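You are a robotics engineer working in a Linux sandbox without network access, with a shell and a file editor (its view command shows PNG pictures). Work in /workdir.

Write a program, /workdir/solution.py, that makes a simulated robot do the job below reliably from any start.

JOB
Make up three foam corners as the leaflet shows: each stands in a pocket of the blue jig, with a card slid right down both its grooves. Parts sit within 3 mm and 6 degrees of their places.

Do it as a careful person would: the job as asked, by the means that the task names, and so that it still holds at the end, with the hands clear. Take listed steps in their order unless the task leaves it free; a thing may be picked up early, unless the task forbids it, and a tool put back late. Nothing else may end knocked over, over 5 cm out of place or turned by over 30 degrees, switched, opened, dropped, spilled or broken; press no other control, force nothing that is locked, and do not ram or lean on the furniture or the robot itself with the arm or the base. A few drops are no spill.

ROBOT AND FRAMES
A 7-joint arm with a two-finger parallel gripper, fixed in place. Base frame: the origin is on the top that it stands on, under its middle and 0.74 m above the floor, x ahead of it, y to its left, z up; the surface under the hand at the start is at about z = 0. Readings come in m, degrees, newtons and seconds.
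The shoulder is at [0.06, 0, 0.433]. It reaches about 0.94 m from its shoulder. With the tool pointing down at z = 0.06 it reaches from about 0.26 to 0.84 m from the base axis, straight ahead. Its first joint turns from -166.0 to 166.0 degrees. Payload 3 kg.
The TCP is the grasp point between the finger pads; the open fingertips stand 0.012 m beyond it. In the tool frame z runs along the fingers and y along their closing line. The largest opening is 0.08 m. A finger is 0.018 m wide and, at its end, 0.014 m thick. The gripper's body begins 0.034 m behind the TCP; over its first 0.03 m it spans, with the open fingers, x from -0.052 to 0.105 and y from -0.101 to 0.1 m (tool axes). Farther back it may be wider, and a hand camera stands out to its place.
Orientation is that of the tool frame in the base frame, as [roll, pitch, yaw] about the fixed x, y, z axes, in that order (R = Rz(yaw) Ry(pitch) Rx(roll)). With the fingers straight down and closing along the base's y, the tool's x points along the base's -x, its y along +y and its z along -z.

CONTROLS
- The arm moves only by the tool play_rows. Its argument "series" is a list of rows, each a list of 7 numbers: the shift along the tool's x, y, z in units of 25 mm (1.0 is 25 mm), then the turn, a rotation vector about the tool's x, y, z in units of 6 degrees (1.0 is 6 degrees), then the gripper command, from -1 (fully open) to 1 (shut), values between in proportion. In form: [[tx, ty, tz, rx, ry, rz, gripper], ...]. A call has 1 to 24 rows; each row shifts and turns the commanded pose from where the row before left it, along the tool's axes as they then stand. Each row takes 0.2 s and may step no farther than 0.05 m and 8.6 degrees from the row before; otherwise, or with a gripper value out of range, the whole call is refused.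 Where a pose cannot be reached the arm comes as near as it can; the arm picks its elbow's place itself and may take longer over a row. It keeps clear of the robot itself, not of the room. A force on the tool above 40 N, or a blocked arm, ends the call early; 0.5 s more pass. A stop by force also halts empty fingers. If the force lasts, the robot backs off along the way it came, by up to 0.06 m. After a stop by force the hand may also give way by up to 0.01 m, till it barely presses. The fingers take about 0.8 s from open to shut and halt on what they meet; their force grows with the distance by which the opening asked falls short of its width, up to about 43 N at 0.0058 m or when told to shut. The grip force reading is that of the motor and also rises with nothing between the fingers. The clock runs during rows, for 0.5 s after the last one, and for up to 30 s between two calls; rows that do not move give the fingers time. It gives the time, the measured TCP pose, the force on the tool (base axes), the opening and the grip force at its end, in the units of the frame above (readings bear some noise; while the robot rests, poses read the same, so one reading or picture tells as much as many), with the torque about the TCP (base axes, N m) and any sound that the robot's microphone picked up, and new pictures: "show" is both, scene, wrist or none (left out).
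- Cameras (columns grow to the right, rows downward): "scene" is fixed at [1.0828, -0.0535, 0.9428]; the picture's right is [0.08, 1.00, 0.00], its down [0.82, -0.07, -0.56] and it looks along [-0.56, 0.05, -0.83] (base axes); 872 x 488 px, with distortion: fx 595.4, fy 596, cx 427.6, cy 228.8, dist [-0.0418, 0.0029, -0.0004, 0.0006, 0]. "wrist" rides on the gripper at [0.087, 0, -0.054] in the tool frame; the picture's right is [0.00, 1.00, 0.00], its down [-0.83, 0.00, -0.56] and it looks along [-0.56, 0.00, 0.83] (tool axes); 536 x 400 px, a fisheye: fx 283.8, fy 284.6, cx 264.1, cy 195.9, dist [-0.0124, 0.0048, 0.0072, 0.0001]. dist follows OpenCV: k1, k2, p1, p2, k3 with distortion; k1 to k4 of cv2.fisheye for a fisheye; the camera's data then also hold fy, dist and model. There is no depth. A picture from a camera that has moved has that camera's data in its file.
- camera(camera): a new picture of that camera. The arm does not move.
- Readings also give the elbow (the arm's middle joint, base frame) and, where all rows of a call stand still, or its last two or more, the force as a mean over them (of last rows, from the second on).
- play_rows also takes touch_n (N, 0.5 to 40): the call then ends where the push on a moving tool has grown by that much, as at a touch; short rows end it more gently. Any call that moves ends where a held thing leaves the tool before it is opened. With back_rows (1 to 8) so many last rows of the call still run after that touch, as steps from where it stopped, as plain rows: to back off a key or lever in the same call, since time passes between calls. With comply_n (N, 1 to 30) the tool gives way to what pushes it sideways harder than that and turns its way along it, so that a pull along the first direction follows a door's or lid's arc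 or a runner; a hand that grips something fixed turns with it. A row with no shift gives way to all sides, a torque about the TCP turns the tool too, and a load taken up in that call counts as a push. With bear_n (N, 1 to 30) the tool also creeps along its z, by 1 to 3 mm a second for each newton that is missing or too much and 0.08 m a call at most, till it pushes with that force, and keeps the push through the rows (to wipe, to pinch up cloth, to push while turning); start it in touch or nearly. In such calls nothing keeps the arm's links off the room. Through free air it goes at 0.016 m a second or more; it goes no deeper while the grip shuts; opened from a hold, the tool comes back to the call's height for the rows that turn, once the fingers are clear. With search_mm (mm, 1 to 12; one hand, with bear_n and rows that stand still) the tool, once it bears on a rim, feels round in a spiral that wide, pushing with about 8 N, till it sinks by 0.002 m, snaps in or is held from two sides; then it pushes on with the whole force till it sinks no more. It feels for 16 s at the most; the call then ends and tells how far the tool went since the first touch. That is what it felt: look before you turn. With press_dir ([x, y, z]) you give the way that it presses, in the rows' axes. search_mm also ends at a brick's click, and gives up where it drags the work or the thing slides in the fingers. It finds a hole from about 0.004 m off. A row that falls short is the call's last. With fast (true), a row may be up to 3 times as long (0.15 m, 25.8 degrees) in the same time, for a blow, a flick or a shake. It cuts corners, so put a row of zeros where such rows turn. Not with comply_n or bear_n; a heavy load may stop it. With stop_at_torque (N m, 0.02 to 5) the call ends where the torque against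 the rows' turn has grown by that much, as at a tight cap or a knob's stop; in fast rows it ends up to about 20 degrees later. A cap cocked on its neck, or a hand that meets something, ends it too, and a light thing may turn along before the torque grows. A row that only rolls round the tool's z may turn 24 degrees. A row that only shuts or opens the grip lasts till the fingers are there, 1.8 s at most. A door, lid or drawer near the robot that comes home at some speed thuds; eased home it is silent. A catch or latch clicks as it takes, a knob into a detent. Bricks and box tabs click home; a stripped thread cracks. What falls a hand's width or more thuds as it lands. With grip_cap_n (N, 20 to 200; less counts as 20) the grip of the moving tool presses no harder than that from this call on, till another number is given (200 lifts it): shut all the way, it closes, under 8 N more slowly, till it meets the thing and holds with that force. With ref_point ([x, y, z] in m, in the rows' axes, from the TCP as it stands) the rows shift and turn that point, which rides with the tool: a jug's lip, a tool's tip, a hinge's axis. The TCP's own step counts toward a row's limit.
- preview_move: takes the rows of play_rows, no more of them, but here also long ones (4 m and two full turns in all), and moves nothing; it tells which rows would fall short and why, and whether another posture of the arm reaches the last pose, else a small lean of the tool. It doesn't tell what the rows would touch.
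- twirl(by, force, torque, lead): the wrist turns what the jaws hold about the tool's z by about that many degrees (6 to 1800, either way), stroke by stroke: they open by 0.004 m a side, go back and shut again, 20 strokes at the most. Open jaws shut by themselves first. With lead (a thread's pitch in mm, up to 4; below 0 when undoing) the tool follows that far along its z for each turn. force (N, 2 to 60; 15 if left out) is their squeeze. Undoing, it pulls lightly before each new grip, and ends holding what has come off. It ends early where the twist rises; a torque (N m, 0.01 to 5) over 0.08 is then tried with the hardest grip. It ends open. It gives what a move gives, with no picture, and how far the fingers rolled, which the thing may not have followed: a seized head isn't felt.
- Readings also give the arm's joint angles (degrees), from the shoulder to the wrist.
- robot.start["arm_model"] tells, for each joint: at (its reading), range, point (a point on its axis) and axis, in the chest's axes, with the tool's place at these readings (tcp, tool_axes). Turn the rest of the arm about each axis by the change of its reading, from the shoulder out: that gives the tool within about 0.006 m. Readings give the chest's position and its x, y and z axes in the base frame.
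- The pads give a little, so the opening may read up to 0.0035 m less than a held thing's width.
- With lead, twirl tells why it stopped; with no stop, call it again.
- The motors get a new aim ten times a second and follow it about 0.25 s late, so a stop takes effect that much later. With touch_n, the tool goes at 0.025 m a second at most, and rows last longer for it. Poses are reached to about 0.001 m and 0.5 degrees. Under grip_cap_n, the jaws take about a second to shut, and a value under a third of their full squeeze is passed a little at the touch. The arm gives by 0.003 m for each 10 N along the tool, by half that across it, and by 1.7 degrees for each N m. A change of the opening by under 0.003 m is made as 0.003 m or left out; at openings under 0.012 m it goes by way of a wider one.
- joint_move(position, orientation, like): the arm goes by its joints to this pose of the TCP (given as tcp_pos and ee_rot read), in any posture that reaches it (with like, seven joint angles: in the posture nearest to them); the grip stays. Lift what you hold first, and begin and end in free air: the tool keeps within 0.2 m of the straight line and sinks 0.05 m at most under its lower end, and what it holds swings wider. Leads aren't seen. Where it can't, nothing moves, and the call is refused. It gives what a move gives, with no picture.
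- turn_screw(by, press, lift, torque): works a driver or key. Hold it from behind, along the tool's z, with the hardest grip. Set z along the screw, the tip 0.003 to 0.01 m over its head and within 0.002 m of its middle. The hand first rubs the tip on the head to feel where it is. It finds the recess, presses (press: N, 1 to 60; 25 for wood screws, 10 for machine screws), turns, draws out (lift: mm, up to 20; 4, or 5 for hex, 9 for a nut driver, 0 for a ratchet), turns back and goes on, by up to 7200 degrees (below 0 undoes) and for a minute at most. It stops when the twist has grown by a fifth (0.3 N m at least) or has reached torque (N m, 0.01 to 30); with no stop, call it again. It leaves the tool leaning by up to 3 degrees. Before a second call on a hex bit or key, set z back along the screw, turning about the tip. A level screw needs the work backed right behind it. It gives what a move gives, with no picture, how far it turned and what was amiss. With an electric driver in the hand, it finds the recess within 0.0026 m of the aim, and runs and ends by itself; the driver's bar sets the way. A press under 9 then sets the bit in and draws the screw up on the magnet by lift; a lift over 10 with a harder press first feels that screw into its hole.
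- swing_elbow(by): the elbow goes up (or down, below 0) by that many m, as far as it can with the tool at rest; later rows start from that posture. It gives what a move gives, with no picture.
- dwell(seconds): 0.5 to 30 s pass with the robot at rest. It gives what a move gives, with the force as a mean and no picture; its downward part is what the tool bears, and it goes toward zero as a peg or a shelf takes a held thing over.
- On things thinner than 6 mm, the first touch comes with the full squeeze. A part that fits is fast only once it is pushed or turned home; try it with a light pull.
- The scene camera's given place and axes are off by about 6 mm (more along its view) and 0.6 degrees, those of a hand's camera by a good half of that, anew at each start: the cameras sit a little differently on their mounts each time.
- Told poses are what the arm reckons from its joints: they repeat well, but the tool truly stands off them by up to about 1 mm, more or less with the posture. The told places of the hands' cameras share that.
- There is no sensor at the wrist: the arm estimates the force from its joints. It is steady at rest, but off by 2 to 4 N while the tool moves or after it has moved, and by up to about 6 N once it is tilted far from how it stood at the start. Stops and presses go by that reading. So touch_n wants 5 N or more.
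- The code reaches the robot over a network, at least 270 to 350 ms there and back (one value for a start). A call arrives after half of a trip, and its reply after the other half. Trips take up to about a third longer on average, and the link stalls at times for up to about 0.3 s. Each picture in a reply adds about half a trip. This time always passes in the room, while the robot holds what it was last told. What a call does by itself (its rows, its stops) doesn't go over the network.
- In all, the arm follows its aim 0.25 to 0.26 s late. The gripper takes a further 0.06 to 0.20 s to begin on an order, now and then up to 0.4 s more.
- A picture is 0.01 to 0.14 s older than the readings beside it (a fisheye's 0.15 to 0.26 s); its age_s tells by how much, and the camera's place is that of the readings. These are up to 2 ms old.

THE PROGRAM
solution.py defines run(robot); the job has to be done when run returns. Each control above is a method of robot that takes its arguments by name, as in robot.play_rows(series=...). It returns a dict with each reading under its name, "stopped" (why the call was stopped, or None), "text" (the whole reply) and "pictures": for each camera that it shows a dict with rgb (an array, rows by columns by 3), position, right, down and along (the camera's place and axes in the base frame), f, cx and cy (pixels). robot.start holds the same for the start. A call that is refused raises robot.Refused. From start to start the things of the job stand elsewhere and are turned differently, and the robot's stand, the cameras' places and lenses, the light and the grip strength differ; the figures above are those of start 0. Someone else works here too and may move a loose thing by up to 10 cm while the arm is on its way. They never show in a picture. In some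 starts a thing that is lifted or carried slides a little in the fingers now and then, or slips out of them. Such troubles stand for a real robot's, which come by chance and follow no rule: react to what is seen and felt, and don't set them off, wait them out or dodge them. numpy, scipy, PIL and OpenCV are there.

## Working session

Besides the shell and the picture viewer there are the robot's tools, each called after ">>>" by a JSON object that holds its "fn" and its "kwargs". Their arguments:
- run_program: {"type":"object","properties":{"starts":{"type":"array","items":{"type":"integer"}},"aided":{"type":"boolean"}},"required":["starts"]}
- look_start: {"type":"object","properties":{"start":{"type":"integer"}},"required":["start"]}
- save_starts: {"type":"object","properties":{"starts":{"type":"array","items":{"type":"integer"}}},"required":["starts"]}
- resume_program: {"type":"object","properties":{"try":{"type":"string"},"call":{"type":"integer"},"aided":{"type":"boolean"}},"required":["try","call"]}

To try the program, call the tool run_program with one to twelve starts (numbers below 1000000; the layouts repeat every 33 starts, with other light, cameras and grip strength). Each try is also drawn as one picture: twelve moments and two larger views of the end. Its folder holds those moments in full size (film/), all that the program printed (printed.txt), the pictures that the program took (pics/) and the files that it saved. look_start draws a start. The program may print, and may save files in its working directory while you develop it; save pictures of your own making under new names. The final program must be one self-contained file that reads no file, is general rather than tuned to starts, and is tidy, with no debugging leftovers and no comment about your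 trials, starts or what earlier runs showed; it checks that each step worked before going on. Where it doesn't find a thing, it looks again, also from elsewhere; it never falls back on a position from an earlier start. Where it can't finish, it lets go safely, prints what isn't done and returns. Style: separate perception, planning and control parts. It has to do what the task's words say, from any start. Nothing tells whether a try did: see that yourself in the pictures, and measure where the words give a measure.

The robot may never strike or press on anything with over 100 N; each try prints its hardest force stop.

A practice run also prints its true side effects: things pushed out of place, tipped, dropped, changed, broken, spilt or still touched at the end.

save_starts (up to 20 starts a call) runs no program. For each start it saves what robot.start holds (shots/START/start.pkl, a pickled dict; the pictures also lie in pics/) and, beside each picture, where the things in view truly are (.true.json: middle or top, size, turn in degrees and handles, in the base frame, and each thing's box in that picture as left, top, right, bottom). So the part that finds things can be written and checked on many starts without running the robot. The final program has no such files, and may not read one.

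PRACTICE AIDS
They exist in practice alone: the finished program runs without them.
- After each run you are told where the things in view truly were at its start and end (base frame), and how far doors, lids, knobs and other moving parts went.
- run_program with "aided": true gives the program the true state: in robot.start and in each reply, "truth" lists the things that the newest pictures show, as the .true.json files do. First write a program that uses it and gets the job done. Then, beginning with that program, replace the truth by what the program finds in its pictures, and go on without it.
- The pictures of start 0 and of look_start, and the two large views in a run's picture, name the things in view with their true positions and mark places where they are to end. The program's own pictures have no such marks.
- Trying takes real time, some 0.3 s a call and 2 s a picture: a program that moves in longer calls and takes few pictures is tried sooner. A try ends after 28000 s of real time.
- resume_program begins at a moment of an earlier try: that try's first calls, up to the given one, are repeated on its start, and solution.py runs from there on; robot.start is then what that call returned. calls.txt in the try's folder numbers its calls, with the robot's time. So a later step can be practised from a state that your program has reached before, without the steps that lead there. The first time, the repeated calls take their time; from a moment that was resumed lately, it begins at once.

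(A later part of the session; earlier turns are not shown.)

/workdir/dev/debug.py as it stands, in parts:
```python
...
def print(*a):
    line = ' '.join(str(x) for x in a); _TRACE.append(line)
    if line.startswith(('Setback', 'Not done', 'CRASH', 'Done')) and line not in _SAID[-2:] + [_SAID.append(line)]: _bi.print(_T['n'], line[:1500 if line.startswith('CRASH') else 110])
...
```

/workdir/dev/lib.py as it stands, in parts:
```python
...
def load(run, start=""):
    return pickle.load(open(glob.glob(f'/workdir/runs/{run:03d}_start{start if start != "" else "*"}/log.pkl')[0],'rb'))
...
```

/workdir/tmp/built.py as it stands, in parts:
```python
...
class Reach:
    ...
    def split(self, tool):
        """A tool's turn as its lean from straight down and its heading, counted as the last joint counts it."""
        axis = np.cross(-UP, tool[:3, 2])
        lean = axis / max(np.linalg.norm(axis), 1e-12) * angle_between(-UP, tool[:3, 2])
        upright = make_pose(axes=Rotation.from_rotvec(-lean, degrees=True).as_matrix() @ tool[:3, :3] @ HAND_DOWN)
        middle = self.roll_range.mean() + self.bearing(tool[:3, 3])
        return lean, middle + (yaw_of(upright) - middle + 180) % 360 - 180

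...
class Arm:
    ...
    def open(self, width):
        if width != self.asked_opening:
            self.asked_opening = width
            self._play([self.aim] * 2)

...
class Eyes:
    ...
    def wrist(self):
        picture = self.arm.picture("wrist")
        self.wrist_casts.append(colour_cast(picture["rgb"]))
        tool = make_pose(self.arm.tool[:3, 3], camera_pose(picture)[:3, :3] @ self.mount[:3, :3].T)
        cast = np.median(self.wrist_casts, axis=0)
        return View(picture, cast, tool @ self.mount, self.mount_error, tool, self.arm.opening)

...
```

```bash
cd /workdir; ls runs/073_start160/pics | head -8; cat runs/073_start160/pics/$(ls runs/073_start160/pics | grep json | sed -n 5p); echo; python3 - <<'EOF'
import re
def calls(p): return [(int(l.split()[0]), float(l.split()[1]), l.split()[3:]) for l in open(p) if l[0].isdigit()]
a=calls('runs/073_start160/calls.txt'); b=calls('runs/074_start160/calls.txt')
tr={int(l.split()[0]):l for l in open('runs/074_start160/trace.txt') if re.match(r'\d+ \d+s',l)}
for i in range(1,min(len(a),len(b))):
    da=a[i][1]-a[i-1][1]; db=b[i][1]-b[i-1][1]
    print(i+1,'%.1f %.1f'%(da,db), a[i][2], tr.get(i+1,'')[:70].strip(), '<<<' if abs(da-db)>0.7 else '')
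EOF
```

```text
000_scene.json
000_scene.png
000_wrist.json
000_wrist.png
001_scene.json
001_scene.png
003_wrist.json
003_wrist.png
{"position": [0.3828, 0.3691, 0.3137], "right": [0.3437, 0.9391, -0.0047], "down": [0.7785, -0.2821, 0.5607], "along": [0.5252, -0.1963, -0.8281], "f": 283.8, "cx": 264.1, "cy": 195.9, "fy": 284.6, "dist": [-0.0124, 0.0048, 0.0072, 0.0001], "model": "fisheye", "age_s": 0.251}
2 5.0 5.1 ['play_rows'] 2 6s move<travel<look_at n6 p[362.3 240.1 320.3] r[180.0, -4.2, -141.2 
3 1.0 1.1 ['play_rows'] 3 7s picture<wrist<new n1 p[362.3 240.3 320.2] r[-180.0, -4.3, -141.4] 
4 4.6 4.5 ['play_rows'] 4 12s move<travel<survey n9 p[465.1 338.  260.7] r[179.9, -0.1, 159.6] 
5 1.0 1.1 ['play_rows'] 5 13s picture<wrist<new n1 p[464.9 337.8 260.4] r[179.8, -0.1, 159.8] 
6 4.0 4.2 ['play_rows'] 6 17s move<travel<survey n12 p[464.8 337.8 189.5] r[-179.7, -0.2, -120 
7 1.1 1.0 ['play_rows'] 7 18s picture<wrist<new n1 p[464.8 337.8 189.6] r[-179.7, -0.2, -120.3 
8 4.8 4.7 ['play_rows'] 8 23s move<travel<survey n14 p[464.8 337.1 259.2] r[-179.9, -0.1, -40. 
9 1.1 1.1 ['swing_elbow'] 9 24s raise_elbow<travel<survey n0 p[464.6 337.3 259.2] r[-179.9, -0.2 
10 1.1 1.1 ['play_rows'] 10 25s picture<wrist<new n1 p[464.6 337.3 259.2] r[-179.9, -0.2, -40.3 
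11 3.8 3.8 ['play_rows'] 11 29s move<travel<survey n10 p[465.2 337.  188.8] r[179.9, 0.2, 30.0] 
12 1.4 1.4 ['swing_elbow'] 12 30s raise_elbow<travel<survey n0 p[464.7 337.5 189.1] r[179.9, 0.2, 
13 1.0 1.0 ['play_rows'] 13 31s picture<wrist<new n1 p[464.8 337.5 189.1] r[179.9, 0.2, 29.8] w 
14 13.7 13.6 ['play_rows'] 14 45s move<travel<look_at n24 p[193.6 339.2 319.4] r[179.5, -3.5, -10 
15 1.1 1.1 ['play_rows'] 15 46s move<travel<look_at n1 p[179.2 339.4 320. ] r[-179.9, -3.9, -10 
16 1.6 1.6 ['swing_elbow'] 16 47s raise_elbow<travel<look_at n0 p[179.5 339.4 320.1] r[-180.0, -3 
17 1.1 1.1 ['play_rows'] 17 48s picture<wrist<new n1 p[179.4 339.5 320.3] r[-180.0, -3.9, -109. 
18 6.0 5.8 ['play_rows'] 18 54s move<travel<look_at n1 p[179.4 339.5 320.2] r[-180.0, -3.9, -10 
19 1.4 1.4 ['swing_elbow'] 19 56s raise_elbow<travel<look_at n0 p[179.4 339.4 320.1] r[-180.0, -4 
20 4.0 4.0 ['play_rows'] 20 60s move<travel<look_at n12 p[614.6 214.1 318.9] r[-180.0, -4.3, -1 
21 1.8 1.8 ['play_rows'] 21 61s picture<wrist<new n1 p[615.3 213.4 319. ] r[-180.0, -4.3, -159. 
22 2.4 2.4 ['play_rows'] 22 64s open<grip_corner<lift_corner n2 p[615.3 213.4 319.1] r[-180.0, 
23 3.6 3.6 ['play_rows'] 23 67s move<travel<grip_corner n13 p[768.1 264.8 143.6] r[-179.8, -0.2 
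24 1.0 1.1 ['play_rows'] 24 68s picture<wrist<new n1 p[767.8 265.2 143.6] r[-179.8, -0.2, -88.4 
25 1.6 1.4 ['play_rows'] 25 70s move<grip_corner<lift_corner n1 p[767.2 267.4 130.2] r[-179.8, 
26 2.7 2.6 ['play_rows'] 26 72s feel<grip_corner<lift_corner n9 p[767.1 267.3  94.6] r[-179.8, 
27 1.6 1.7 ['play_rows'] 27 74s pinch<take<grip_corner n2 p[767.2 267.4  94.9] r[-179.8, -0.2, 
28 2.1 2.0 ['play_rows'] 28 76s move<lift_corner<pick_corner n6 p[767.1 266.9 146.6] r[-179.8, 
29 1.0 1.0 ['play_rows'] 29 77s picture<wrist<new n1 p[767.2 266.9 146.6] r[-179.8, -0.2, -88.4 
30 4.0 4.1 ['play_rows'] 30 81s move<carry_corner<seat_corner n13 p[563.7 304.1 148.2] r[-179.9 
31 1.0 1.1 ['play_rows'] 31 82s move<line_up<seat_corner n1 p[563.4 304.  147.3] r[179.9, 0.0, 
32 1.0 1.0 ['play_rows'] 32 83s picture<wrist<new n1 p[563.5 304.1 147.5] r[179.9, 0.0, -179.3] 
33 1.6 1.6 ['play_rows'] 33 85s move<line_up<seat_corner n1 p[562.5 305.  128.4] r[179.9, 0.0, 
34 1.1 1.0 ['play_rows'] 34 86s picture<wrist<new n1 p[562.9 304.4 128. ] r[179.9, 0.0, -179.3] 
35 1.5 1.5 ['play_rows'] 35 88s move<seat_corner<fetch_corner n1 p[563.2 304.8 125.4] r[179.9, 
36 2.0 2.0 ['play_rows'] 36 90s feel<seat_corner<fetch_corner n6 p[563.9 304.7 102.8] r[179.9, 
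37 1.0 1.1 ['play_rows'] 37 91s picture<wrist<new n1 p[563.6 304.7 102.8] r[179.9, 0.0, -179.3] 
38 1.8 1.8 ['play_rows'] 38 92s open<release<seat_corner n2 p[562.9 305.  102.6] r[179.9, 0.4, 
39 1.5 1.4 ['play_rows'] 39 94s move<release<seat_corner n3 p[562.4 304.6 147.4] r[179.9, 0.4, 
40 2.9 2.9 ['play_rows'] 40 97s move<travel<look_at n10 p[538.  376.1 189.2] r[179.8, 5.7, 134. 
41 1.4 1.4 ['swing_elbow'] 41 98s raise_elbow<travel<look_at n0 p[538.1 376.  189.3] r[179.7, 5.7 
42 1.0 1.0 ['play_rows'] 42 99s picture<wrist<new n1 p[538.  376.  189.3] r[179.7, 5.7, 135.0] 
43 2.0 2.0 ['play_rows'] 43 101s open<pick_card<face_wall n2 p[538.  376.  189.3] r[179.7, 5.7, 
44 5.8 5.7 ['play_rows'] 44 107s move<travel<pick_card n24 p[311.  387.6 190.2] r[-179.3, -1.6, 
45 2.6 2.6 ['play_rows'] 45 109s move<travel<pick_card n9 p[217.8 392.5 190.1] r[179.8, -0.3, - 
46 1.2 1.9 ['swing_elbow'] 46 111s raise_elbow<travel<pick_card n0 p[217.9 392.5 189.8] r[179.8, 
47 1.0 1.1 ['play_rows'] 47 112s picture<wrist<new n1 p[218.  392.5 189.8] r[179.8, -0.1, -0.5] 
48 1.7 1.6 ['play_rows'] 48 114s move<pick_card<face_wall n2 p[217.  392.1 115.3] r[179.8, -0.1 
49 2.6 2.6 ['play_rows'] 49 117s feel<pick_card<face_wall n9 p[216.8 392.4  80.1] r[179.8, -0.1 
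50 1.4 1.4 ['play_rows'] 50 118s pinch<take<pick_card n2 p[216.8 392.2  80.2] r[-179.9, 0.2, -0 
51 1.5 1.5 ['play_rows'] 51 120s move<draw_card<pick_card n3 p[217.1 391.8 104.6] r[-179.8, 0.2 
52 1.8 1.8 ['play_rows'] 52 121s move<draw_card<pick_card n5 p[216.7 417.1 178.6] r[-179.8, 0.2 
53 5.7 5.7 ['play_rows'] 53 127s move<travel<face_wall n24 p[507.5 334.8 225.1] r[-179.7, 0.0, 
54 2.0 2.2 ['play_rows'] 54 129s move<travel<face_wall n6 p[563.3 319.1 213.2] r[-179.9, 0.0, - 
55 1.1 1.0 ['play_rows'] 55 130s move<line_up<face_wall n1 p[563.2 319.  212.8] r[-179.8, -0.1, 
56 1.0 1.1 ['play_rows'] 56 131s picture<wrist<new n1 p[563.2 319.  212.8] r[-179.8, -0.1, 180. 
57 1.4 1.4 ['play_rows'] 57 133s move<line_up<face_wall n1 p[562.1 319.3 195.3] r[179.9, 0.0, - 
58 1.1 1.0 ['play_rows'] 58 134s picture<wrist<new n1 p[562.  319.2 195.3] r[179.9, 0.1, -179.9 
59 1.4 1.5 ['play_rows'] 59 135s move<face_wall<advance n1 p[561.9 319.3 190.9] r[179.9, 0.0, - 
60 1.8 1.8 ['play_rows'] 60 137s feel<face_wall<advance n5 p[562.2 318.9 182. ] r[-179.7, -0.3, 
61 1.0 1.1 ['play_rows'] 61 138s move<face_wall<advance n1 p[562.3 316.8 182.1] r[-179.8, -0.3, 
62 2.7 2.4 ['play_rows'] 62 140s feel<face_wall<advance n8 p[562.2 317.  170.8] r[-179.7, -0.3, 
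63 2.6 2.6 ['play_rows'] 63 143s feel<face_wall<advance n9 p[561.8 316.8 128.5] r[179.9, 0.0, - 
64 1.4 1.5 ['play_rows'] 64 145s open<release<face_wall n2 p[561.9 317.  128.6] r[179.9, 0.0, - 
65 1.5 1.4 ['play_rows'] 65 146s move<release<face_wall n3 p[561.8 317.  174.1] r[179.9, 0.0, - 
66 2.6 2.7 ['play_rows'] 66 149s move<travel<look_at n9 p[538.1 375.2 190.3] r[179.8, 6.0, 135. 
67 1.0 1.2 ['play_rows'] 67 150s raise_elbow<travel<look_at n0 p[537.8 375.4 190.2] r[179.9, 5. 
68 2.1 1.1 ['play_rows'] 68 151s picture<wrist<new n1 p[537.8 375.4 190.1] r[179.9, 5.9, 135.2] <<<
69 5.6 2.0 ['play_rows'] 69 153s open<pick_card<face_wall n2 p[537.8 375.4 190.1] r[179.9, 5.9, <<<
70 2.3 5.7 ['play_rows'] 70 159s move<travel<pick_card n24 p[224.1 388.1 190.5] r[-179.6, -1.3, <<<
71 1.1 2.2 ['swing_elbow'] 71 161s move<travel<pick_card n7 p[133.3 392.2 190.2] r[-179.9, 0.0, - <<<
72 1.0 1.2 ['play_rows'] 72 162s raise_elbow<travel<pick_card n0 p[133.4 392.2 190.1] r[-179.9, 
73 1.8 1.0 ['play_rows'] 73 163s picture<wrist<new n1 p[133.4 392.2 190.1] r[-179.9, 0.1, -0.5] <<<
74 2.6 1.6 ['play_rows'] 74 165s move<pick_card<face_wall n2 p[133.3 391.5 115.1] r[-179.9, 0.1 <<<
75 1.6 2.6 ['play_rows'] 75 167s feel<pick_card<face_wall n9 p[133.2 391.   80.1] r[-179.9, 0.1 <<<
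76 1.5 1.7 ['play_rows'] 76 169s pinch<take<pick_card n2 p[133.1 390.9  80.1] r[-179.9, 0.1, -0 
77 1.8 1.4 ['play_rows'] 77 170s move<draw_card<pick_card n3 p[133.  391.1 105.4] r[-179.9, 0.1 
78 4.5 1.9 ['play_rows'] 78 172s move<draw_card<pick_card n5 p[133.5 416.3 177.6] r[-179.9, 0.1 <<<
79 1.0 4.4 ['play_rows'] 79 177s move<travel<face_wall n18 p[595.9 352.5 214.2] r[179.9, -0.1, <<<
80 1.0 1.0 ['play_rows'] 80 178s move<line_up<face_wall n1 p[595.7 352.2 213.2] r[180.0, -0.1, 
81 1.5 1.1 ['play_rows'] 81 179s picture<wrist<new n1 p[595.7 352.2 213.2] r[179.9, -0.1, -89.9 
82 1.0 1.4 ['play_rows'] 82 180s move<line_up<face_wall n1 p[595.2 352.4 194.3] r[-179.6, -0.3, 
83 1.4 1.0 ['play_rows'] 83 181s picture<wrist<new n1 p[595.5 352.1 194.1] r[-179.6, -0.3, -90. 
84 1.9 1.4 ['play_rows'] 84 183s move<face_wall<advance n1 p[595.7 352.3 191.8] r[180.0, 0.0, - 
85 1.0 1.9 ['play_rows'] 85 184s feel<face_wall<advance n5 p[595.4 351.9 182.2] r[-180.0, 0.0, <<<
86 2.5 1.0 ['play_rows'] 86 186s move<face_wall<advance n1 p[597.6 351.2 182.4] r[179.9, 0.0, - <<<
87 2.6 2.5 ['play_rows'] 87 188s feel<face_wall<advance n8 p[598.2 351.5 170.8] r[-180.0, 0.0, 
88 1.4 2.6 ['play_rows'] 88 191s feel<face_wall<advance n9 p[598.2 351.6 129.2] r[-179.6, -0.3, <<<
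89 1.5 1.5 ['play_rows'] 89 192s open<release<face_wall n2 p[598.3 351.7 129.3] r[-179.6, -0.3, 
90 5.0 1.4 ['play_rows'] 90 194s move<release<face_wall n3 p[597.6 351.2 174.2] r[-179.6, -0.3, <<<
91 1.0 5.0 ['play_rows'] 91 198s move<travel<look_at n21 p[538.5 376.1 190.1] r[179.9, 5.6, 134 <<<
92 4.9 1.3 ['play_rows'] 92 200s raise_elbow<travel<look_at n0 p[538.3 376.1 190.2] r[179.9, 5. <<<
93 1.1 1.0 ['play_rows'] 93 201s picture<wrist<new n1 p[538.4 376.1 190.3] r[179.9, 5.6, 134.7] 
94 2.7 4.9 ['play_rows'] 94 206s move<travel<look_at n16 p[665.1 369.5 320.2] r[179.9, -4.0, -1 <<<
95 2.6 1.0 ['play_rows'] 95 207s picture<wrist<new n1 p[665.1 369.3 320.5] r[179.9, -3.9, -148. <<<
96 1.0 2.7 ['play_rows'] 96 209s open<grip_corner<lift_corner n2 p[665.1 369.3 320.3] r[179.9, <<<
97 1.5 2.4 ['play_rows'] 97 212s move<travel<grip_corner n8 p[719.9 477.8 139.2] r[-173.6, 22.2 <<<
98 2.7 1.1 ['play_rows'] 98 213s picture<wrist<new n1 p[719.4 477.7 138.8] r[-173.6, 22.1, -149 <<<
99 1.7 1.6 ['play_rows'] 99 214s move<grip_corner<lift_corner n1 p[723.6 481.5 124.8] r[-174.1, 
100 2.0 2.7 ['play_rows'] 100 217s feel<grip_corner<lift_corner n9 p[737.6 483.4  92.4] r[-174.2 
101 1.1 1.6 ['play_rows'] 101 219s pinch<take<grip_corner n2 p[737.6 483.6  92.2] r[-173.8, 22.2 
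102 0.7 2.0 ['preview_move'] 102 221s move<lift_corner<pick_corner n6 p[737.3 484.1 149.4] r[-173.8 <<<
103 2.9 1.1 ['play_rows'] 103 222s picture<wrist<new n1 p[737.3 484.1 149.6] r[-173.8, 22.2, -14 <<<
104 1.2 0.8 ['swing_elbow']  
105 1.0 2.7 ['play_rows'] 105 225s move<carry_corner<rest_corner n9 p[721.4 397.8 145.6] r[-179. <<<
106 1.1 1.9 ['play_rows'] 106 227s raise_elbow<carry_corner<rest_corner n0 p[722.2 398.6 146.4] <<<
107 1.5 1.0 ['play_rows'] 107 228s move<rest_corner<fetch_corner n1 p[721.6 398.8 145.6] r[-179. 
108 1.1 1.1 ['play_rows'] 108 229s picture<wrist<new n1 p[721.7 398.8 145.7] r[-179.4, 25.6, 148 
109 4.1 1.4 ['play_rows'] 109 231s move<rest_corner<fetch_corner n1 p[721.1 399.7 114.9] r[-179. <<<
110 1.1 1.0 ['play_rows'] 110 232s picture<wrist<new n1 p[721.  399.2 114.4] r[-179.4, 26.0, 148 
111 1.9 4.2 ['play_rows'] 111 236s feel<rest_corner<fetch_corner n14 p[721.9 398.9  94.5] r[-179 <<<
112 1.6 1.1 ['play_rows'] 112 237s feel<rest_corner<fetch_corner n1 p[721.8 398.9  97.4] r[-179. 
113 1.5 2.0 ['play_rows'] 113 239s feel<rest_corner<fetch_corner n6 p[721.7 398.6  94.5] r[-179. 
114 4.2 1.7 ['play_rows'] 114 241s open<release<rest_corner n2 p[721.8 398.6  94.4] r[-179.5, 25 <<<
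115 1.1 1.4 ['play_rows'] 115 242s move<release<rest_corner n3 p[704.3 409.6 135.1] r[-180.0, 26 
116 3.7 4.0 ['play_rows'] 116 246s move<travel<look_at n16 p[603.3 295.4 319.7] r[179.9, -3.7, - 
117 1.0 1.1 ['play_rows'] 117 247s picture<wrist<new n1 p[603.6 295.4 319.5] r[-180.0, -3.8, -15 
118 1.5 3.8 ['play_rows'] 118 251s move<travel<grip_corner n8 p[743.3 329.6 144.2] r[179.9, -0.2 <<<
119 2.6 1.0 ['play_rows'] 119 252s picture<wrist<new n1 p[743.  329.3 143.9] r[179.9, -0.2, -122 <<<
120 1.8 1.4 ['play_rows'] 120 254s move<grip_corner<lift_corner n1 p[742.6 330.8 130.7] r[179.9, 
121 2.1 2.7 ['play_rows'] 121 256s feel<grip_corner<lift_corner n9 p[742.6 330.4  94.6] r[179.9, 
122 1.0 1.6 ['play_rows'] 122 258s pinch<take<grip_corner n2 p[742.4 330.4  94.9] r[180.0, 0.2, 
123 2.1 2.1 ['play_rows'] 123 260s move<lift_corner<pick_corner n6 p[741.6 330.  146.9] r[180.0, 
124 1.1 1.0 ['play_rows'] 124 261s picture<wrist<new n1 p[741.7 330.2 146.9] r[180.0, 0.2, -122. 
125 4.0 2.1 ['play_rows'] 125 263s move<carry_corner<seat_corner n3 p[682.  329.7 146.1] r[180.0 <<<
126 1.0 1.0 ['play_rows'] 126 264s picture<wrist<new n1 p[682.3 330.  146.3] r[180.0, 0.2, -122. 
127 1.1 4.1 ['play_rows'] 127 268s move<travel<carry_corner n14 p[448.5 304.2 214.9] r[-179.8, 0 <<<
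128 2.0 1.0 ['play_rows'] 128 269s move<line_up<seat_corner n1 p[449.4 304.7 215.2] r[-179.8, 0. <<<
129 1.0 1.0 ['play_rows'] 129 270s picture<wrist<new n1 p[449.4 304.7 215.2] r[-179.8, 0.7, -179 
130 1.5 2.1 ['play_rows'] 130 272s move<line_up<seat_corner n3 p[448.5 304.  127.5] r[-179.8, 0. 
131 2.1 1.0 ['play_rows'] 131 273s picture<wrist<new n1 p[448.5 304.1 128. ] r[-179.8, 0.7, -179 <<<
132 1.0 1.6 ['play_rows'] 132 275s move<seat_corner<fetch_corner n1 p[448.5 305.4 126.7] r[179.8 
133 2.0 2.0 ['play_rows'] 133 277s feel<seat_corner<fetch_corner n6 p[448.5 304.  103.8] r[179.9 
134 1.4 1.0 ['play_rows'] 134 278s picture<wrist<new n1 p[448.4 304.1 103.9] r[179.9, 1.0, -179. 
135 3.0 2.1 ['play_rows'] 135 280s open<release<seat_corner n2 p[448.4 304.1 103.9] r[179.9, 1.0 <<<
136 1.1 1.4 ['swing_elbow'] 136 281s move<release<seat_corner n3 p[447.4 304.2 148.1] r[179.9, 1.0 
137 1.1 2.8 ['play_rows'] 137 284s move<travel<look_at n10 p[425.8 376.4 189.8] r[-180.0, 5.9, 1 <<<
138 2.2 1.1 ['play_rows'] 138 285s picture<wrist<new n1 p[425.5 376.3 189.7] r[-180.0, 5.9, 134. <<<
139 5.7 2.3 ['play_rows'] 139 288s open<pick_card<face_wall n2 p[425.5 376.3 189.7] r[-180.0, 5. <<<
140 2.6 5.6 ['play_rows'] 140 293s move<travel<pick_card n24 p[276.9 348.  190. ] r[-179.4, -1.7 <<<
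141 1.0 2.6 ['play_rows'] 141 296s move<travel<pick_card n9 p[216.7 336.2 190.4] r[179.7, 0.1, - <<<
142 2.0 1.2 ['play_rows'] 142 297s raise_elbow<travel<pick_card n0 p[216.8 336.3 190.4] r[179.7, <<<
143 2.6 1.0 ['play_rows'] 143 298s picture<wrist<new n1 p[216.8 336.3 190.4] r[179.7, 0.1, -0.5] <<<
144 1.4 2.0 ['play_rows'] 144 300s move<pick_card<face_wall n2 p[216.8 337.  114.6] r[-180.0, 0. 
145 1.5 2.6 ['play_rows'] 145 302s feel<pick_card<face_wall n9 p[216.7 336.4  79.4] r[-180.0, 0. <<<
146 1.8 1.5 ['play_rows'] 146 304s pinch<take<pick_card n2 p[216.7 336.2  79.5] r[-180.0, 0.1, - 
147 5.6 1.4 ['play_rows'] 147 305s move<draw_card<pick_card n3 p[216.3 335.9 104.5] r[-180.0, 0. <<<
148 2.1 2.0 ['play_rows'] 148 307s move<draw_card<pick_card n5 p[216.9 361.4 178.6] r[-180.0, 0. 
149 1.0 5.7 ['play_rows'] 149 313s move<travel<face_wall n24 p[411.9 325.2 224.3] r[179.9, 0.0, <<<
150 1.1 2.0 ['play_rows'] 150 315s move<travel<face_wall n6 p[448.8 317.9 213.9] r[179.9, 0.0, 1 <<<
151 1.4 1.2 ['play_rows'] 151 316s raise_elbow<travel<face_wall n0 p[448.7 317.9 214.1] r[179.9, 
152 1.1 1.0 ['play_rows'] 152 317s move<line_up<face_wall n1 p[449.2 318.5 213.7] r[179.9, 0.0, 
153 1.4 1.1 ['play_rows'] 153 318s picture<wrist<new n1 p[449.2 318.5 213.8] r[179.9, 0.0, 180.0 
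154 1.9 1.4 ['play_rows'] 154 320s move<line_up<face_wall n1 p[448.6 318.5 194.5] r[179.9, 0.0, 
155 1.0 1.0 ['play_rows'] 155 321s picture<wrist<new n1 p[448.6 318.4 194.7] r[179.9, 0.0, 180.0 
156 2.6 1.5 ['play_rows'] 156 322s move<face_wall<advance n1 p[448.6 318.3 191.7] r[179.9, 0.0, <<<
157 2.7 1.8 ['play_rows'] 157 324s feel<face_wall<advance n5 p[448.6 318.6 183.3] r[179.9, 0.0, <<<
158 1.6 1.0 ['play_rows'] 158 325s move<face_wall<advance n1 p[448.4 316.1 182.9] r[179.9, 0.0, 
159 1.4 2.7 ['play_rows'] 159 328s feel<face_wall<advance n9 p[448.7 316.7 171.4] r[179.9, 0.0, <<<
160 2.7 2.6 ['play_rows'] 160 330s feel<face_wall<advance n9 p[448.8 316.1 128.3] r[179.9, 0.0, 
161 1.0 1.4 ['play_rows'] 161 332s open<release<face_wall n2 p[448.7 316.  128.4] r[179.9, 0.0, 
162 2.1 1.5 ['play_rows'] 162 333s move<release<face_wall n3 p[448.6 315.9 174.1] r[179.9, 0.1, 
163 5.6 2.6 ['play_rows'] 163 336s move<travel<look_at n9 p[424.4 375.3 189.8] r[-179.9, 6.1, 13 <<<
164 2.3 1.1 ['play_rows'] 164 337s picture<wrist<new n1 p[424.5 375.1 190. ] r[-179.9, 6.1, 134. <<<
165 1.0 2.0 ['play_rows'] 165 339s open<pick_card<face_wall n2 p[424.5 375.1 189.9] r[-179.9, 6. <<<
166 1.6 5.6 ['play_rows'] 166 345s move<travel<pick_card n24 p[219.6 358.4 190.3] r[-179.3, -1.8 <<<
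167 2.6 2.6 ['play_rows'] 167 347s move<travel<pick_card n9 p[135.5 352.5 190.6] r[179.9, 0.0, - 
168 1.5 1.4 ['play_rows'] 168 349s raise_elbow<travel<pick_card n0 p[135.6 352.7 190.6] r[-180.0 
169 1.4 1.0 ['play_rows'] 169 350s picture<wrist<new n1 p[135.7 352.6 190.6] r[-180.0, 0.0, -0.5 
170 1.9 1.8 ['play_rows'] 170 351s move<pick_card<face_wall n2 p[132.7 337.  114.1] r[-180.0, 0. 
171 4.4 2.6 ['play_rows'] 171 354s feel<pick_card<face_wall n9 p[133.2 336.7  79.6] r[179.9, 0.0 <<<
172 1.0 1.5 ['play_rows'] 172 356s pinch<take<pick_card n2 p[133.1 336.7  79.6] r[179.9, 0.0, 0. 
173 1.1 1.4 ['play_rows'] 173 357s move<draw_card<pick_card n3 p[133.  336.3 104.2] r[179.9, 0.0 
174 1.5 1.9 ['play_rows'] 174 359s move<draw_card<pick_card n5 p[133.5 361.9 178.3] r[179.9, 0.0 
175 1.0 4.6 ['play_rows'] 175 363s move<travel<face_wall n18 p[481.3 350.  213. ] r[180.0, -0.1, <<<
176 1.5 1.3 ['play_rows'] 176 365s raise_elbow<travel<face_wall n0 p[481.3 349.8 212.7] r[180.0, 
177 1.8 1.1 ['play_rows'] 177 366s move<line_up<face_wall n1 p[481.4 349.8 212.8] r[180.0, -0.1, 
178 1.0 1.0 ['play_rows'] 178 367s picture<wrist<new n1 p[481.4 349.8 212.8] r[180.0, -0.1, -90. 
179 2.5 1.4 ['play_rows'] 179 368s move<line_up<face_wall n1 p[481.1 351.2 193.9] r[180.0, -0.1, <<<
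180 2.6 1.1 ['play_rows'] 180 369s picture<wrist<new n1 p[481.1 351.1 194. ] r[180.0, -0.1, -90. <<<
181 1.5 1.4 ['play_rows'] 181 371s move<face_wall<advance n1 p[480.8 351.2 191. ] r[-179.8, 0.2, 
182 1.4 1.8 ['play_rows'] 182 372s feel<face_wall<advance n5 p[481.1 351.2 182.5] r[-179.8, 0.2, 
183 5.0 1.1 ['play_rows'] 183 374s move<face_wall<advance n1 p[483.2 350.9 182.5] r[-179.8, 0.2, <<<
184 1.1 2.4 ['play_rows'] 184 376s feel<face_wall<advance n8 p[483.2 350.9 170.8] r[-179.8, 0.2, <<<
185 4.5 2.6 ['play_rows'] 185 379s feel<face_wall<advance n9 p[483.2 350.7 129.2] r[-179.7, -0.5 <<<
186 1.0 1.5 ['play_rows'] 186 380s open<release<face_wall n2 p[483.2 350.6 129.2] r[-179.8, -0.5 
187 2.7 1.4 ['play_rows'] 187 382s move<release<face_wall n3 p[483.4 350.8 174.5] r[-179.8, -0.6 <<<
188 2.4 5.1 ['play_rows'] 188 387s move<travel<look_at n21 p[423.8 375.9 190.2] r[179.8, 5.5, 13 <<<
189 1.0 1.0 ['play_rows'] 189 388s picture<wrist<new n1 p[424.1 375.5 190.2] r[179.8, 5.5, 134.8 
190 1.4 4.6 ['play_rows'] 190 392s move<travel<look_at n14 p[734.  228.7 319.7] r[180.0, -4.4, - <<<
191 2.9 1.0 ['play_rows'] 191 393s picture<wrist<new n1 p[733.8 229.1 320.6] r[-179.8, -4.3, -16 <<<
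192 1.6 3.0 ['play_rows'] 192 396s open<grip_corner<lift_corner n2 p[733.7 229.1 320.5] r[-179.8 <<<
193 2.1 2.4 ['play_rows'] 193 399s move<travel<grip_corner n8 p[834.5 238.2 144.6] r[-180.0, 10. 
194 1.0 1.1 ['play_rows'] 194 400s picture<wrist<new n1 p[834.  238.  144.1] r[-180.0, 9.9, -176 
195 2.3 1.4 ['play_rows'] 195 401s move<grip_corner<lift_corner n1 p[837.2 238.7 130. ] r[-180.0 <<<
196 1.0 2.7 ['play_rows'] 196 404s feel<grip_corner<lift_corner n9 p[843.1 238.4  94.8] r[-180.0 <<<
197 4.5 1.4 ['play_rows'] 197 405s pinch<take<grip_corner n2 p[843.1 238.5  95.2] r[-180.0, 9.9, <<<
198 1.0 2.0 ['play_rows'] 198 407s move<lift_corner<pick_corner n6 p[843.  239.4 146.1] r[180.0, <<<
199 1.1 1.1 ['play_rows'] 199 408s picture<wrist<new n1 p[843.2 239.3 146.4] r[180.0, 9.9, -176. 
200 2.0 2.3 ['play_rows'] 200 411s move<carry_corner<seat_corner n5 p[722.5 238.7 146.8] r[180.0 
201 1.0 1.1 ['play_rows'] 201 412s picture<wrist<new n1 p[722.9 238.9 146.4] r[180.0, 9.9, -176. 
202 1.7 4.4 ['play_rows'] 202 416s move<travel<carry_corner n16 p[330.1 304.5 212.3] r[180.0, 9. <<<
203 2.4 1.2 ['play_rows'] 203 417s move<line_up<seat_corner n1 p[330.9 305.4 213.4] r[179.7, 10. <<<
204 1.0 1.0 ['play_rows'] 204 418s picture<wrist<new n1 p[331.1 305.2 213.4] r[179.7, 10.1, -179 
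205 1.9 3.7 ['play_rows'] 205 422s move<line_up<seat_corner n3 p[332.2 304.8 126.3] r[-179.9, 9. <<<
206 1.4 1.0 ['play_rows'] 206 423s picture<wrist<new n1 p[331.9 304.8 126.6] r[-179.9, 9.8, -179 
207 2.9 1.8 ['play_rows'] 207 425s move<seat_corner<fetch_corner n1 p[329.2 305.4 125.5] r[179.7 <<<
208 1.1 2.4 ['swing_elbow'] 208 427s feel<seat_corner<fetch_corner n6 p[329.5 305.5 103.5] r[179.7 <<<
209 1.0 1.0 ['play_rows'] 209 428s picture<wrist<new n1 p[329.5 305.4 103.5] r[179.7, 10.8, -179 
210 2.0 2.0 ['play_rows'] 210 430s open<release<seat_corner n2 p[329.5 305.4 103.4] r[179.7, 10. 
211 5.7 1.5 ['play_rows'] 211 432s move<release<seat_corner n3 p[320.3 304.3 148.1] r[179.7, 10. <<<
212 2.3 2.8 ['play_rows'] 212 434s move<travel<look_at n10 p[314.  375.4 189.7] r[-179.9, 5.9, 1 
213 1.1 1.1 ['play_rows'] 213 436s picture<wrist<new n1 p[314.3 375.7 190.2] r[180.0, 5.9, 134.5 
214 2.2 2.2 ['play_rows'] 214 438s open<pick_card<face_wall n2 p[314.3 375.7 190.1] r[180.0, 5.9 
215 2.7 5.7 ['play_rows'] 215 444s move<travel<pick_card n24 p[253.9 327.5 189.1] r[-179.9, -1.0 <<<
216 1.4 2.2 ['play_rows'] 216 446s move<travel<pick_card n7 p[235.6 313.6 189.2] r[-179.9, -0.1, <<<
217 1.9 1.1 ['play_rows'] 217 447s picture<wrist<new n1 p[235.5 313.8 189.2] r[-179.9, -0.1, -0. <<<
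218 1.4 2.0 ['play_rows'] 218 449s move<pick_card<face_wall n3 p[216.9 281.5 114.7] r[179.7, 0.2 
219 1.8 2.7 ['play_rows'] 219 452s feel<pick_card<face_wall n9 p[216.5 281.6  80.3] r[-179.9, 0. <<<
220 2.7 1.6 ['play_rows'] 220 453s pinch<take<pick_card n2 p[216.6 281.5  80.2] r[-179.9, -0.1, <<<
221 1.0 1.8 ['play_rows'] 221 455s move<slide_stand<pick_card n5 p[217.3 321.5  80.2] r[180.0, - <<<
222 1.1 1.5 ['play_rows'] 222 456s move<draw_card<pick_card n3 p[216.9 321.7 105.2] r[-179.9, -0 
223 1.4 1.8 ['play_rows'] 223 458s move<draw_card<pick_card n5 p[217.1 346.3 178.2] r[-179.9, 0. 
224 1.0 2.7 ['play_rows'] 224 461s move<travel<face_wall n9 p[336.1 318.3 213.4] r[-180.0, 0.2, <<<
225 1.5 1.1 ['play_rows'] 225 462s move<line_up<face_wall n1 p[336.8 319.3 213.2] r[-180.0, 0.2, 
226 1.8 1.0 ['play_rows'] 226 463s picture<wrist<new n1 p[336.8 319.2 213.2] r[-180.0, 0.2, -0.1 <<<
227 1.1 1.4 ['play_rows'] 227 464s move<line_up<face_wall n1 p[336.3 318.8 194.8] r[-180.0, 0.2, 
228 2.4 1.1 ['play_rows'] 228 466s picture<wrist<new n1 p[336.3 318.8 194.5] r[-180.0, 0.2, -0.1 <<<
229 2.6 1.4 ['play_rows'] 229 467s move<face_wall<advance n1 p[336.4 318.8 192.5] r[-180.0, 0.2, <<<
230 1.5 1.9 ['play_rows'] 230 469s feel<face_wall<advance n5 p[336.8 319.2 182.9] r[-180.0, 0.2, 
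231 1.4 1.0 ['play_rows'] 231 470s move<face_wall<advance n1 p[335.8 316.7 182.7] r[-180.0, 0.2, 
232 5.6 2.4 ['play_rows'] 232 472s feel<face_wall<advance n8 p[336.6 317.3 171.4] r[180.0, 0.1, <<<
233 2.7 2.7 ['play_rows'] 233 475s feel<face_wall<advance n9 p[336.6 317.2 129. ] r[180.0, 0.2, 
234 1.5 1.4 ['swing_elbow'] 234 476s open<release<face_wall n2 p[336.5 317.  129. ] r[180.0, 0.1, 
235 1.0 1.5 ['play_rows'] 235 478s move<release<face_wall n3 p[336.1 316.6 173.8] r[180.0, 0.1, 
236 2.0 5.7 ['play_rows'] 236 484s move<travel<look_at n24 p[317.7 358.4 189.8] r[-176.1, 1.9, - <<<
237 5.7 2.7 ['play_rows'] 237 486s move<travel<look_at n9 p[310.1 375.  189.8] r[-180.0, 6.0, 13 <<<
238 2.4 1.0 ['play_rows'] 238 487s picture<wrist<new n1 p[310.  375.  189.8] r[180.0, 6.0, 135.2 <<<
239 1.0 2.1 ['play_rows'] 239 489s open<pick_card<face_wall n2 p[310.1 375.  189.8] r[180.0, 6.0 <<<
240 1.9 5.6 ['play_rows'] 240 495s move<travel<pick_card n24 p[190.3 357.4 190. ] r[-179.6, -1.8 <<<
241 2.7 2.7 ['play_rows'] 241 498s move<travel<pick_card n9 p[140.5 349.7 189.8] r[179.9, -0.2, 
242 1.2 1.0 ['play_rows'] 242 499s picture<wrist<new n1 p[140.6 349.9 189.8] r[179.9, -0.1, -0.4 
243 1.6 1.8 ['play_rows'] 243 500s move<pick_card<face_wall n3 p[133.4 320.4 114.3] r[-179.9, 0. 
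244 1.4 2.7 ['play_rows'] 244 503s feel<pick_card<face_wall n9 p[134.  319.9  79.2] r[-180.0, 0. <<<
245 1.5 1.4 ['play_rows'] 245 504s pinch<take<pick_card n2 p[134.  319.9  79.4] r[-180.0, 0.0, 0 
246 3.8 1.4 ['play_rows'] 246 506s move<draw_card<pick_card n3 p[134.1 319.5 104.9] r[-179.9, 0. <<<
247 1.1 1.5 ['play_rows'] 247 507s move<draw_card<pick_card n3 p[133.3 344.9 114.9] r[-180.0, 0. 
248 1.0 1.4 ['play_rows'] 248 509s move<travel<face_wall n3 p[135.2 352.  225.2] r[-179.9, 0.0, 
249 1.4 1.2 ['play_rows'] 249 510s raise_elbow<travel<face_wall n0 p[135.3 352.3 225.1] r[-180.0 
250 1.1 3.8 ['play_rows'] 250 514s move<travel<face_wall n15 p[368.8 352.2 213.4] r[179.9, 0.0, <<<
251 1.4 1.0 ['play_rows'] 251 515s move<line_up<face_wall n1 p[368.7 352.1 213.1] r[179.9, 0.0, 
252 1.8 1.1 ['play_rows'] 252 516s picture<wrist<new n1 p[368.7 352.1 213.2] r[179.9, 0.0, -90.4 
253 1.1 1.4 ['play_rows'] 253 517s move<line_up<face_wall n1 p[368.9 352.  195.1] r[-179.8, 0.2, 
254 2.6 1.1 ['play_rows'] 254 518s picture<wrist<new n1 p[368.7 351.8 195. ] r[-179.8, 0.2, -90. <<<
255 2.6 1.6 ['play_rows'] 255 520s move<face_wall<advance n1 p[368.2 351.1 191. ] r[-179.6, 0.0, <<<
256 1.5 1.9 ['play_rows'] 256 522s feel<face_wall<advance n5 p[368.2 351.1 182.5] r[-179.6, 0.0, 
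257 1.4 1.0 ['play_rows'] 257 523s move<face_wall<advance n1 p[370.8 351.6 182.6] r[-179.6, 0.0, 
258 5.0 2.4 ['play_rows'] 258 525s feel<face_wall<advance n8 p[370.9 350.9 170.4] r[-179.6, 0.0, <<<
259 1.2 2.6 ['swing_elbow'] 259 528s feel<face_wall<advance n9 p[371.1 351.  129.5] r[-179.6, 0.0, <<<
260 1.0 1.5 ['play_rows'] 260 529s open<release<face_wall n2 p[371.1 351.  129.3] r[-179.6, 0.0, 
261 5.2 1.4 ['play_rows'] 261 531s move<release<face_wall n3 p[370.7 350.5 173.9] r[-179.6, 0.0, <<<
262 1.1 5.1 ['play_rows'] 262 536s move<travel<look_at n21 p[312.7 376.1 189.8] r[-179.9, 5.7, 1 <<<
263 2.1 1.0 ['play_rows'] 263 537s picture<wrist<new n1 p[312.5 376.3 189.9] r[-179.9, 5.7, 134. <<<
264 1.0 5.3 ['play_rows'] 264 542s move<travel<look_at n19 p[166.5 344.1 190.4] r[180.0, -4.2, - <<<
265 4.9 1.0 ['play_rows'] 265 543s picture<wrist<new n1 p[166.5 344.1 190.3] r[180.0, -4.2, -106 <<<
266 2.4 2.2 ['play_rows'] 266 545s open<move_stand<put_stand_back n2 p[166.5 344.1 190.3] r[180. 
267 1.6 4.8 ['play_rows'] 267 550s move<travel<move_stand n20 p[216.6 431.5  51.4] r[-180.0, 0.1 <<<
268 1.9 2.4 ['play_rows'] 268 553s feel<move_stand<put_stand_back n8 p[216.5 431.1  22.3] r[-179 
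269 1.6 1.7 ['play_rows'] 269 554s pinch<take<move_stand n2 p[216.5 431.   22.3] r[-180.0, 0.1, 
270 1.5 1.8 ['play_rows'] 270 556s move<slide_stand<move_stand n5 p[217.8 391.8  22.3] r[-179.8, 
271 4.9 1.4 ['play_rows'] 271 558s open<release<move_stand n2 p[217.5 391.9  22.2] r[-179.9, 0.0 <<<
272 1.0 1.5 ['play_rows'] 272 559s move<release<move_stand n3 p[217.6 391.7  67.3] r[-179.8, 0.0 
273 4.7 4.8 ['play_rows'] 273 564s move<travel<look_at n20 p[177.  340.8 190.2] r[179.8, -4.2, - 
274 1.3 1.1 ['swing_elbow'] 274 565s picture<wrist<new n1 p[177.1 340.7 190. ] r[179.8, -4.3, -108 
275 1.0 4.6 ['play_rows'] 275 570s move<travel<look_at n17 p[538.3 376.2 190.5] r[-179.7, 5.8, 1 <<<
276 2.8 1.1 ['play_rows'] 276 571s picture<wrist<new n1 p[538.  376.3 190.6] r[-179.8, 5.8, 134. <<<
277 1.2 2.4 ['swing_elbow'] 277 573s move<travel<look_at n3 p[423.3 374.3 189.9] r[179.9, 5.9, 134 <<<
278 1.0 1.1 ['play_rows'] 278 574s picture<wrist<new n1 p[423.4 374.3 189.9] r[-180.0, 5.8, 134. 
279 2.6 2.7 ['play_rows'] 279 577s move<travel<look_at n5 p[311.4 375.5 190. ] r[179.8, 5.9, 134 
280 1.2 1.0 ['swing_elbow'] 280 578s picture<wrist<new n1 p[311.5 375.2 189.9] r[180.0, 5.8, 134.8 
281 1.0 4.8 ['play_rows'] 281 583s move<travel<look_at n17 p[176.6 341.2 189.7] r[-179.9, -4.2, <<<
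282 5.1 1.1 ['play_rows'] 282 584s picture<wrist<new n1 p[176.6 341.1 189.5] r[-179.9, -4.3, -10 <<<
283 1.0 2.0 ['play_rows'] 283 586s move<withdraw<run n4 p[176.6 341.3 229.5] r[-179.9, -4.3, -10 <<<
```

```bash
cd /workdir; python3 - <<'EOF'
import re,json,glob
def calls(p): return [(int(l.split()[0]), float(l.split()[1]), l.split()[3]) for l in open(p) if l[0].isdigit()]
a=calls('runs/073_start151/calls.txt')
pics={int(f.split('/')[-1][:3]):json.load(open(f)) for f in glob.glob('runs/073_start151/pics/*wrist.json')}
print(' '.join('%d:%.1f%s'%(a[i][0],a[i][1]-a[i-1][1], str([round(x*1e3) for x in pics[a[i][0]]['position']]).replace(' ','') if a[i][0] in pics else '') for i in range(18,225)))
EOF
```

```text
19:1.8 20:2.8 21:2.4[143,263,380] 22:1.1 23:1.4 24:2.7 25:2.1 26:2.1 27:1.0[526,190,379] 28:5.2 29:1.1 30:1.1 31:1.1[634,306,197] 32:1.6 33:1.1 34:1.5 35:2.1 36:1.1 37:2.0[633,308,200] 38:1.5 39:2.9 40:1.3 41:1.1 42:2.4 43:3.1[481,185,200] 44:1.1 45:1.1[482,184,180] 46:2.0 47:2.6 48:1.5 49:1.5[482,184,156] 50:1.9 51:5.4 52:1.1 53:1.1 54:1.4 55:1.1 56:1.5[570,285,234] 57:1.9 58:1.0 59:2.6 60:2.7 61:1.5[304,390,243] 62:1.4 63:5.1 64:1.4 65:1.0 66:2.1 67:3.5 68:1.2 69:1.0 70:1.7 71:2.6[365,230,266] 72:1.7 73:1.5[366,231,247] 74:1.8 75:3.7 76:1.2 77:1.0 78:1.1 79:1.5 80:1.1 81:1.4 82:1.9 83:1.1 84:2.5 85:2.6 86:1.5[571,285,234] 87:1.5 88:2.6 89:1.4 90:1.1 91:6.3[218,391,244] 92:1.5 93:1.0 94:2.7 95:3.3 96:1.1 97:1.4 98:2.7 99:2.1 100:2.1 101:1.0[490,193,267] 102:4.0 103:1.1 104:1.1[493,194,247] 105:1.8 106:1.1 107:1.6 108:2.3 109:1.0 110:3.6 111:1.6 112:0.7 113:3.6 114:1.1 115:1.1 116:1.8[571,285,233] 117:1.1 118:4.0 119:1.7[608,298,380] 120:1.4 121:4.3 122:1.1 123:5.6[755,306,189] 124:1.1 125:1.4 126:2.7 127:2.0 128:2.1 129:1.2[759,311,193] 130:3.6 131:1.1 132:1.1[418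,315,192] 133:1.5 134:1.2[419,316,172] 135:1.5 136:2.1 137:1.0 138:2.0[420,316,149] 139:1.4 140:5.3 141:1.0 142:2.5 143:3.1 144:1.1 145:1.7[613,262,306] 146:2.7 147:1.6[615,262,214] 148:1.5 149:1.9 150:5.5 151:1.0 152:1.1 153:1.5[462,202,380] 154:1.2 155:1.4[659,105,193] 156:1.9 157:1.1 158:2.6 159:2.7 160:1.4 161:1.5[663,108,200] 162:5.1 163:1.8 164:1.1[426,325,201] 165:2.3 166:3.6[424,324,180] 167:1.1 168:1.7 169:2.6 170:1.3[426,324,156] 171:1.5 172:1.8 173:3.9 174:1.1[643,372,234] 175:1.1 176:1.4 177:1.1 178:1.5[303,334,244] 179:1.9 180:1.0 181:2.7 182:3.2 183:1.4 184:1.5 185:2.7 186:1.0 187:6.3[439,317,266] 188:1.6 189:1.1[439,317,248] 190:2.9 191:5.7 192:1.3 193:1.0 194:1.5 195:2.7 196:2.3 197:2.0 198:1.1 199:5.4 200:1.1[643,372,234] 201:1.1 202:1.5 203:1.1[222,350,244] 204:1.6 205:2.1 206:1.0 207:2.1 208:1.5 209:5.4 210:1.1 211:2.5 212:3.1[564,280,266] 213:1.1 214:1.8[564,281,248] 215:2.7 216:1.7 217:2.1 218:1.4 219:2.1 220:5.4 221:1.1 222:1.1 223:1.4 224:1.1[644,372,235] 225:1.5
```

```bash
cd /workdir; python3 - <<'EOF'
import cv2, numpy as np, json
ims=[cv2.imread(f'runs/073_start151/pics/{n:03d}_wrist.png') for n in (123,129,132,134,138,145)]
for n in (123,129,132,134,138,145,147,155,161,164,166,170):
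    j=json.load(open(f'runs/073_start151/pics/{n:03d}_wrist.json')); print(n,j['position'],j['along'],j['right'])
cv2.imwrite('tmp/a.png', np.vstack([np.hstack(ims[:3]),np.hstack(ims[3:])]))
EOF
```

```text
123 [0.7549, 0.3062, 0.1891] [0.0468, 0.6355, -0.7706] [-0.9946, -0.0417, -0.0948]
129 [0.7587, 0.3113, 0.1928] [0.0406, 0.6321, -0.7738] [-0.9953, -0.0424, -0.0869]
132 [0.4185, 0.3151, 0.1924] [0.4069, 0.4857, -0.7736] [-0.7646, 0.6445, 0.0024]
134 [0.419, 0.3162, 0.1724] [0.4011, 0.4819, -0.779] [-0.7647, 0.6443, 0.0049]
138 [0.4195, 0.3162, 0.1486] [0.4013, 0.4819, -0.779] [-0.7648, 0.6442, 0.0046]
145 [0.6134, 0.2616, 0.3058] [-0.0127, -0.2265, -0.9739] [-0.9851, 0.1698, -0.0267]
147 [0.6151, 0.2624, 0.2135] [-0.0174, -0.2295, -0.9732] [-0.9867, 0.1612, -0.0204]
155 [0.659, 0.1047, 0.1932] [-0.2455, 0.5033, -0.8286] [-0.8254, -0.5567, -0.0937]
161 [0.6633, 0.1075, 0.2005] [-0.2532, 0.5073, -0.8238] [-0.8212, -0.5628, -0.0941]
164 [0.4259, 0.3247, 0.2006] [0.3637, 0.4242, -0.8293] [-0.7602, 0.6496, -0.0013]
166 [0.4245, 0.3235, 0.1805] [0.3666, 0.4339, -0.823] [-0.7605, 0.6493, 0.0036]
170 [0.4256, 0.3238, 0.1561] [0.3663, 0.431, -0.8247] [-0.7662, 0.6426, -0.0046]
```

View /workdir/tmp/a.png

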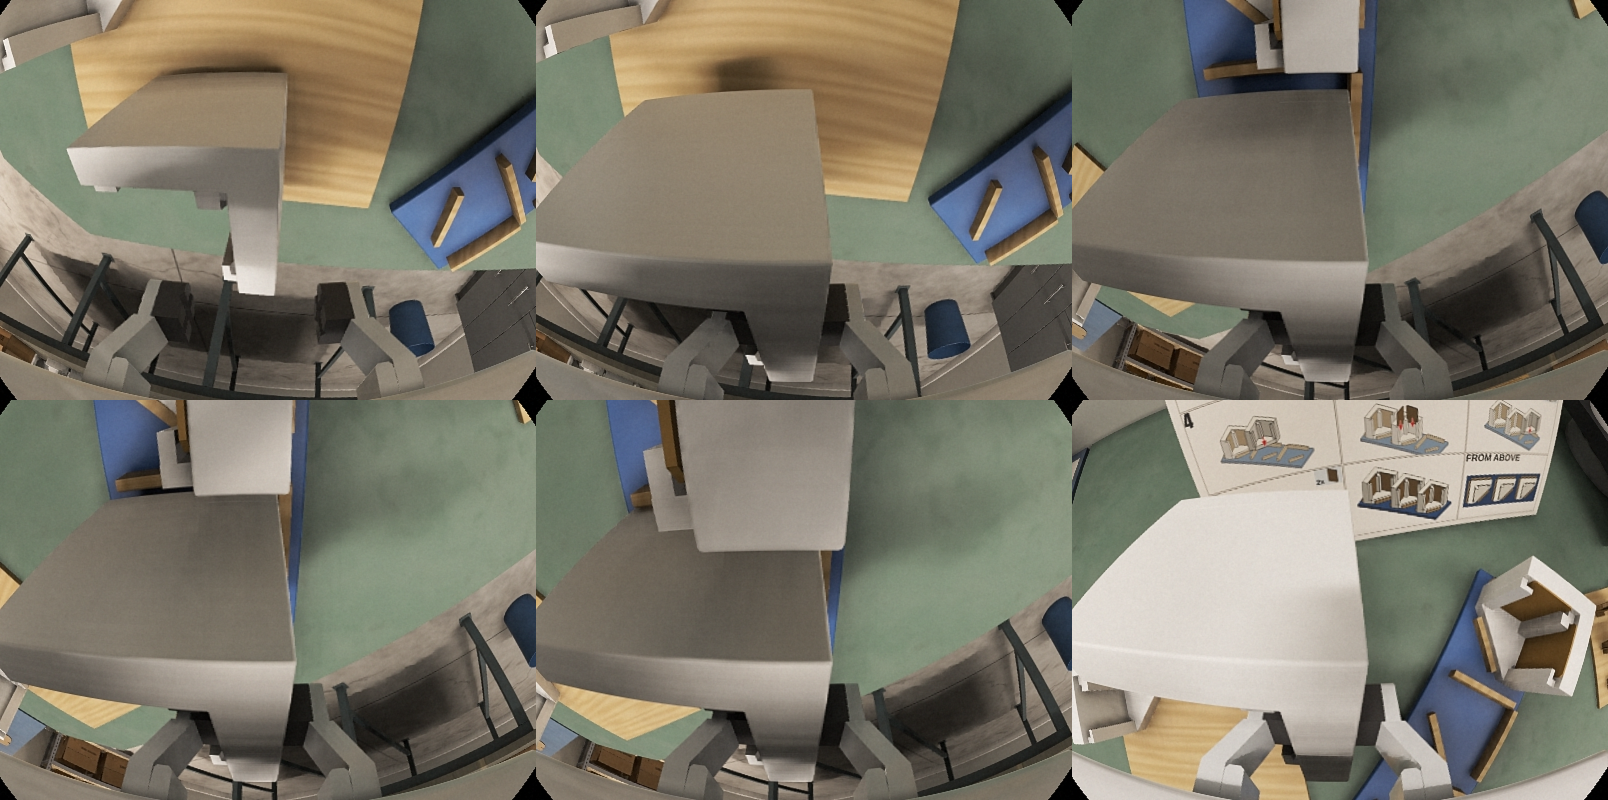

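```bash
cd /workdir; cat > solution.py <<'EOF'
def run(robot):
    print(robot.start["text"][:700])
EOF
```

```text
(no output)
```

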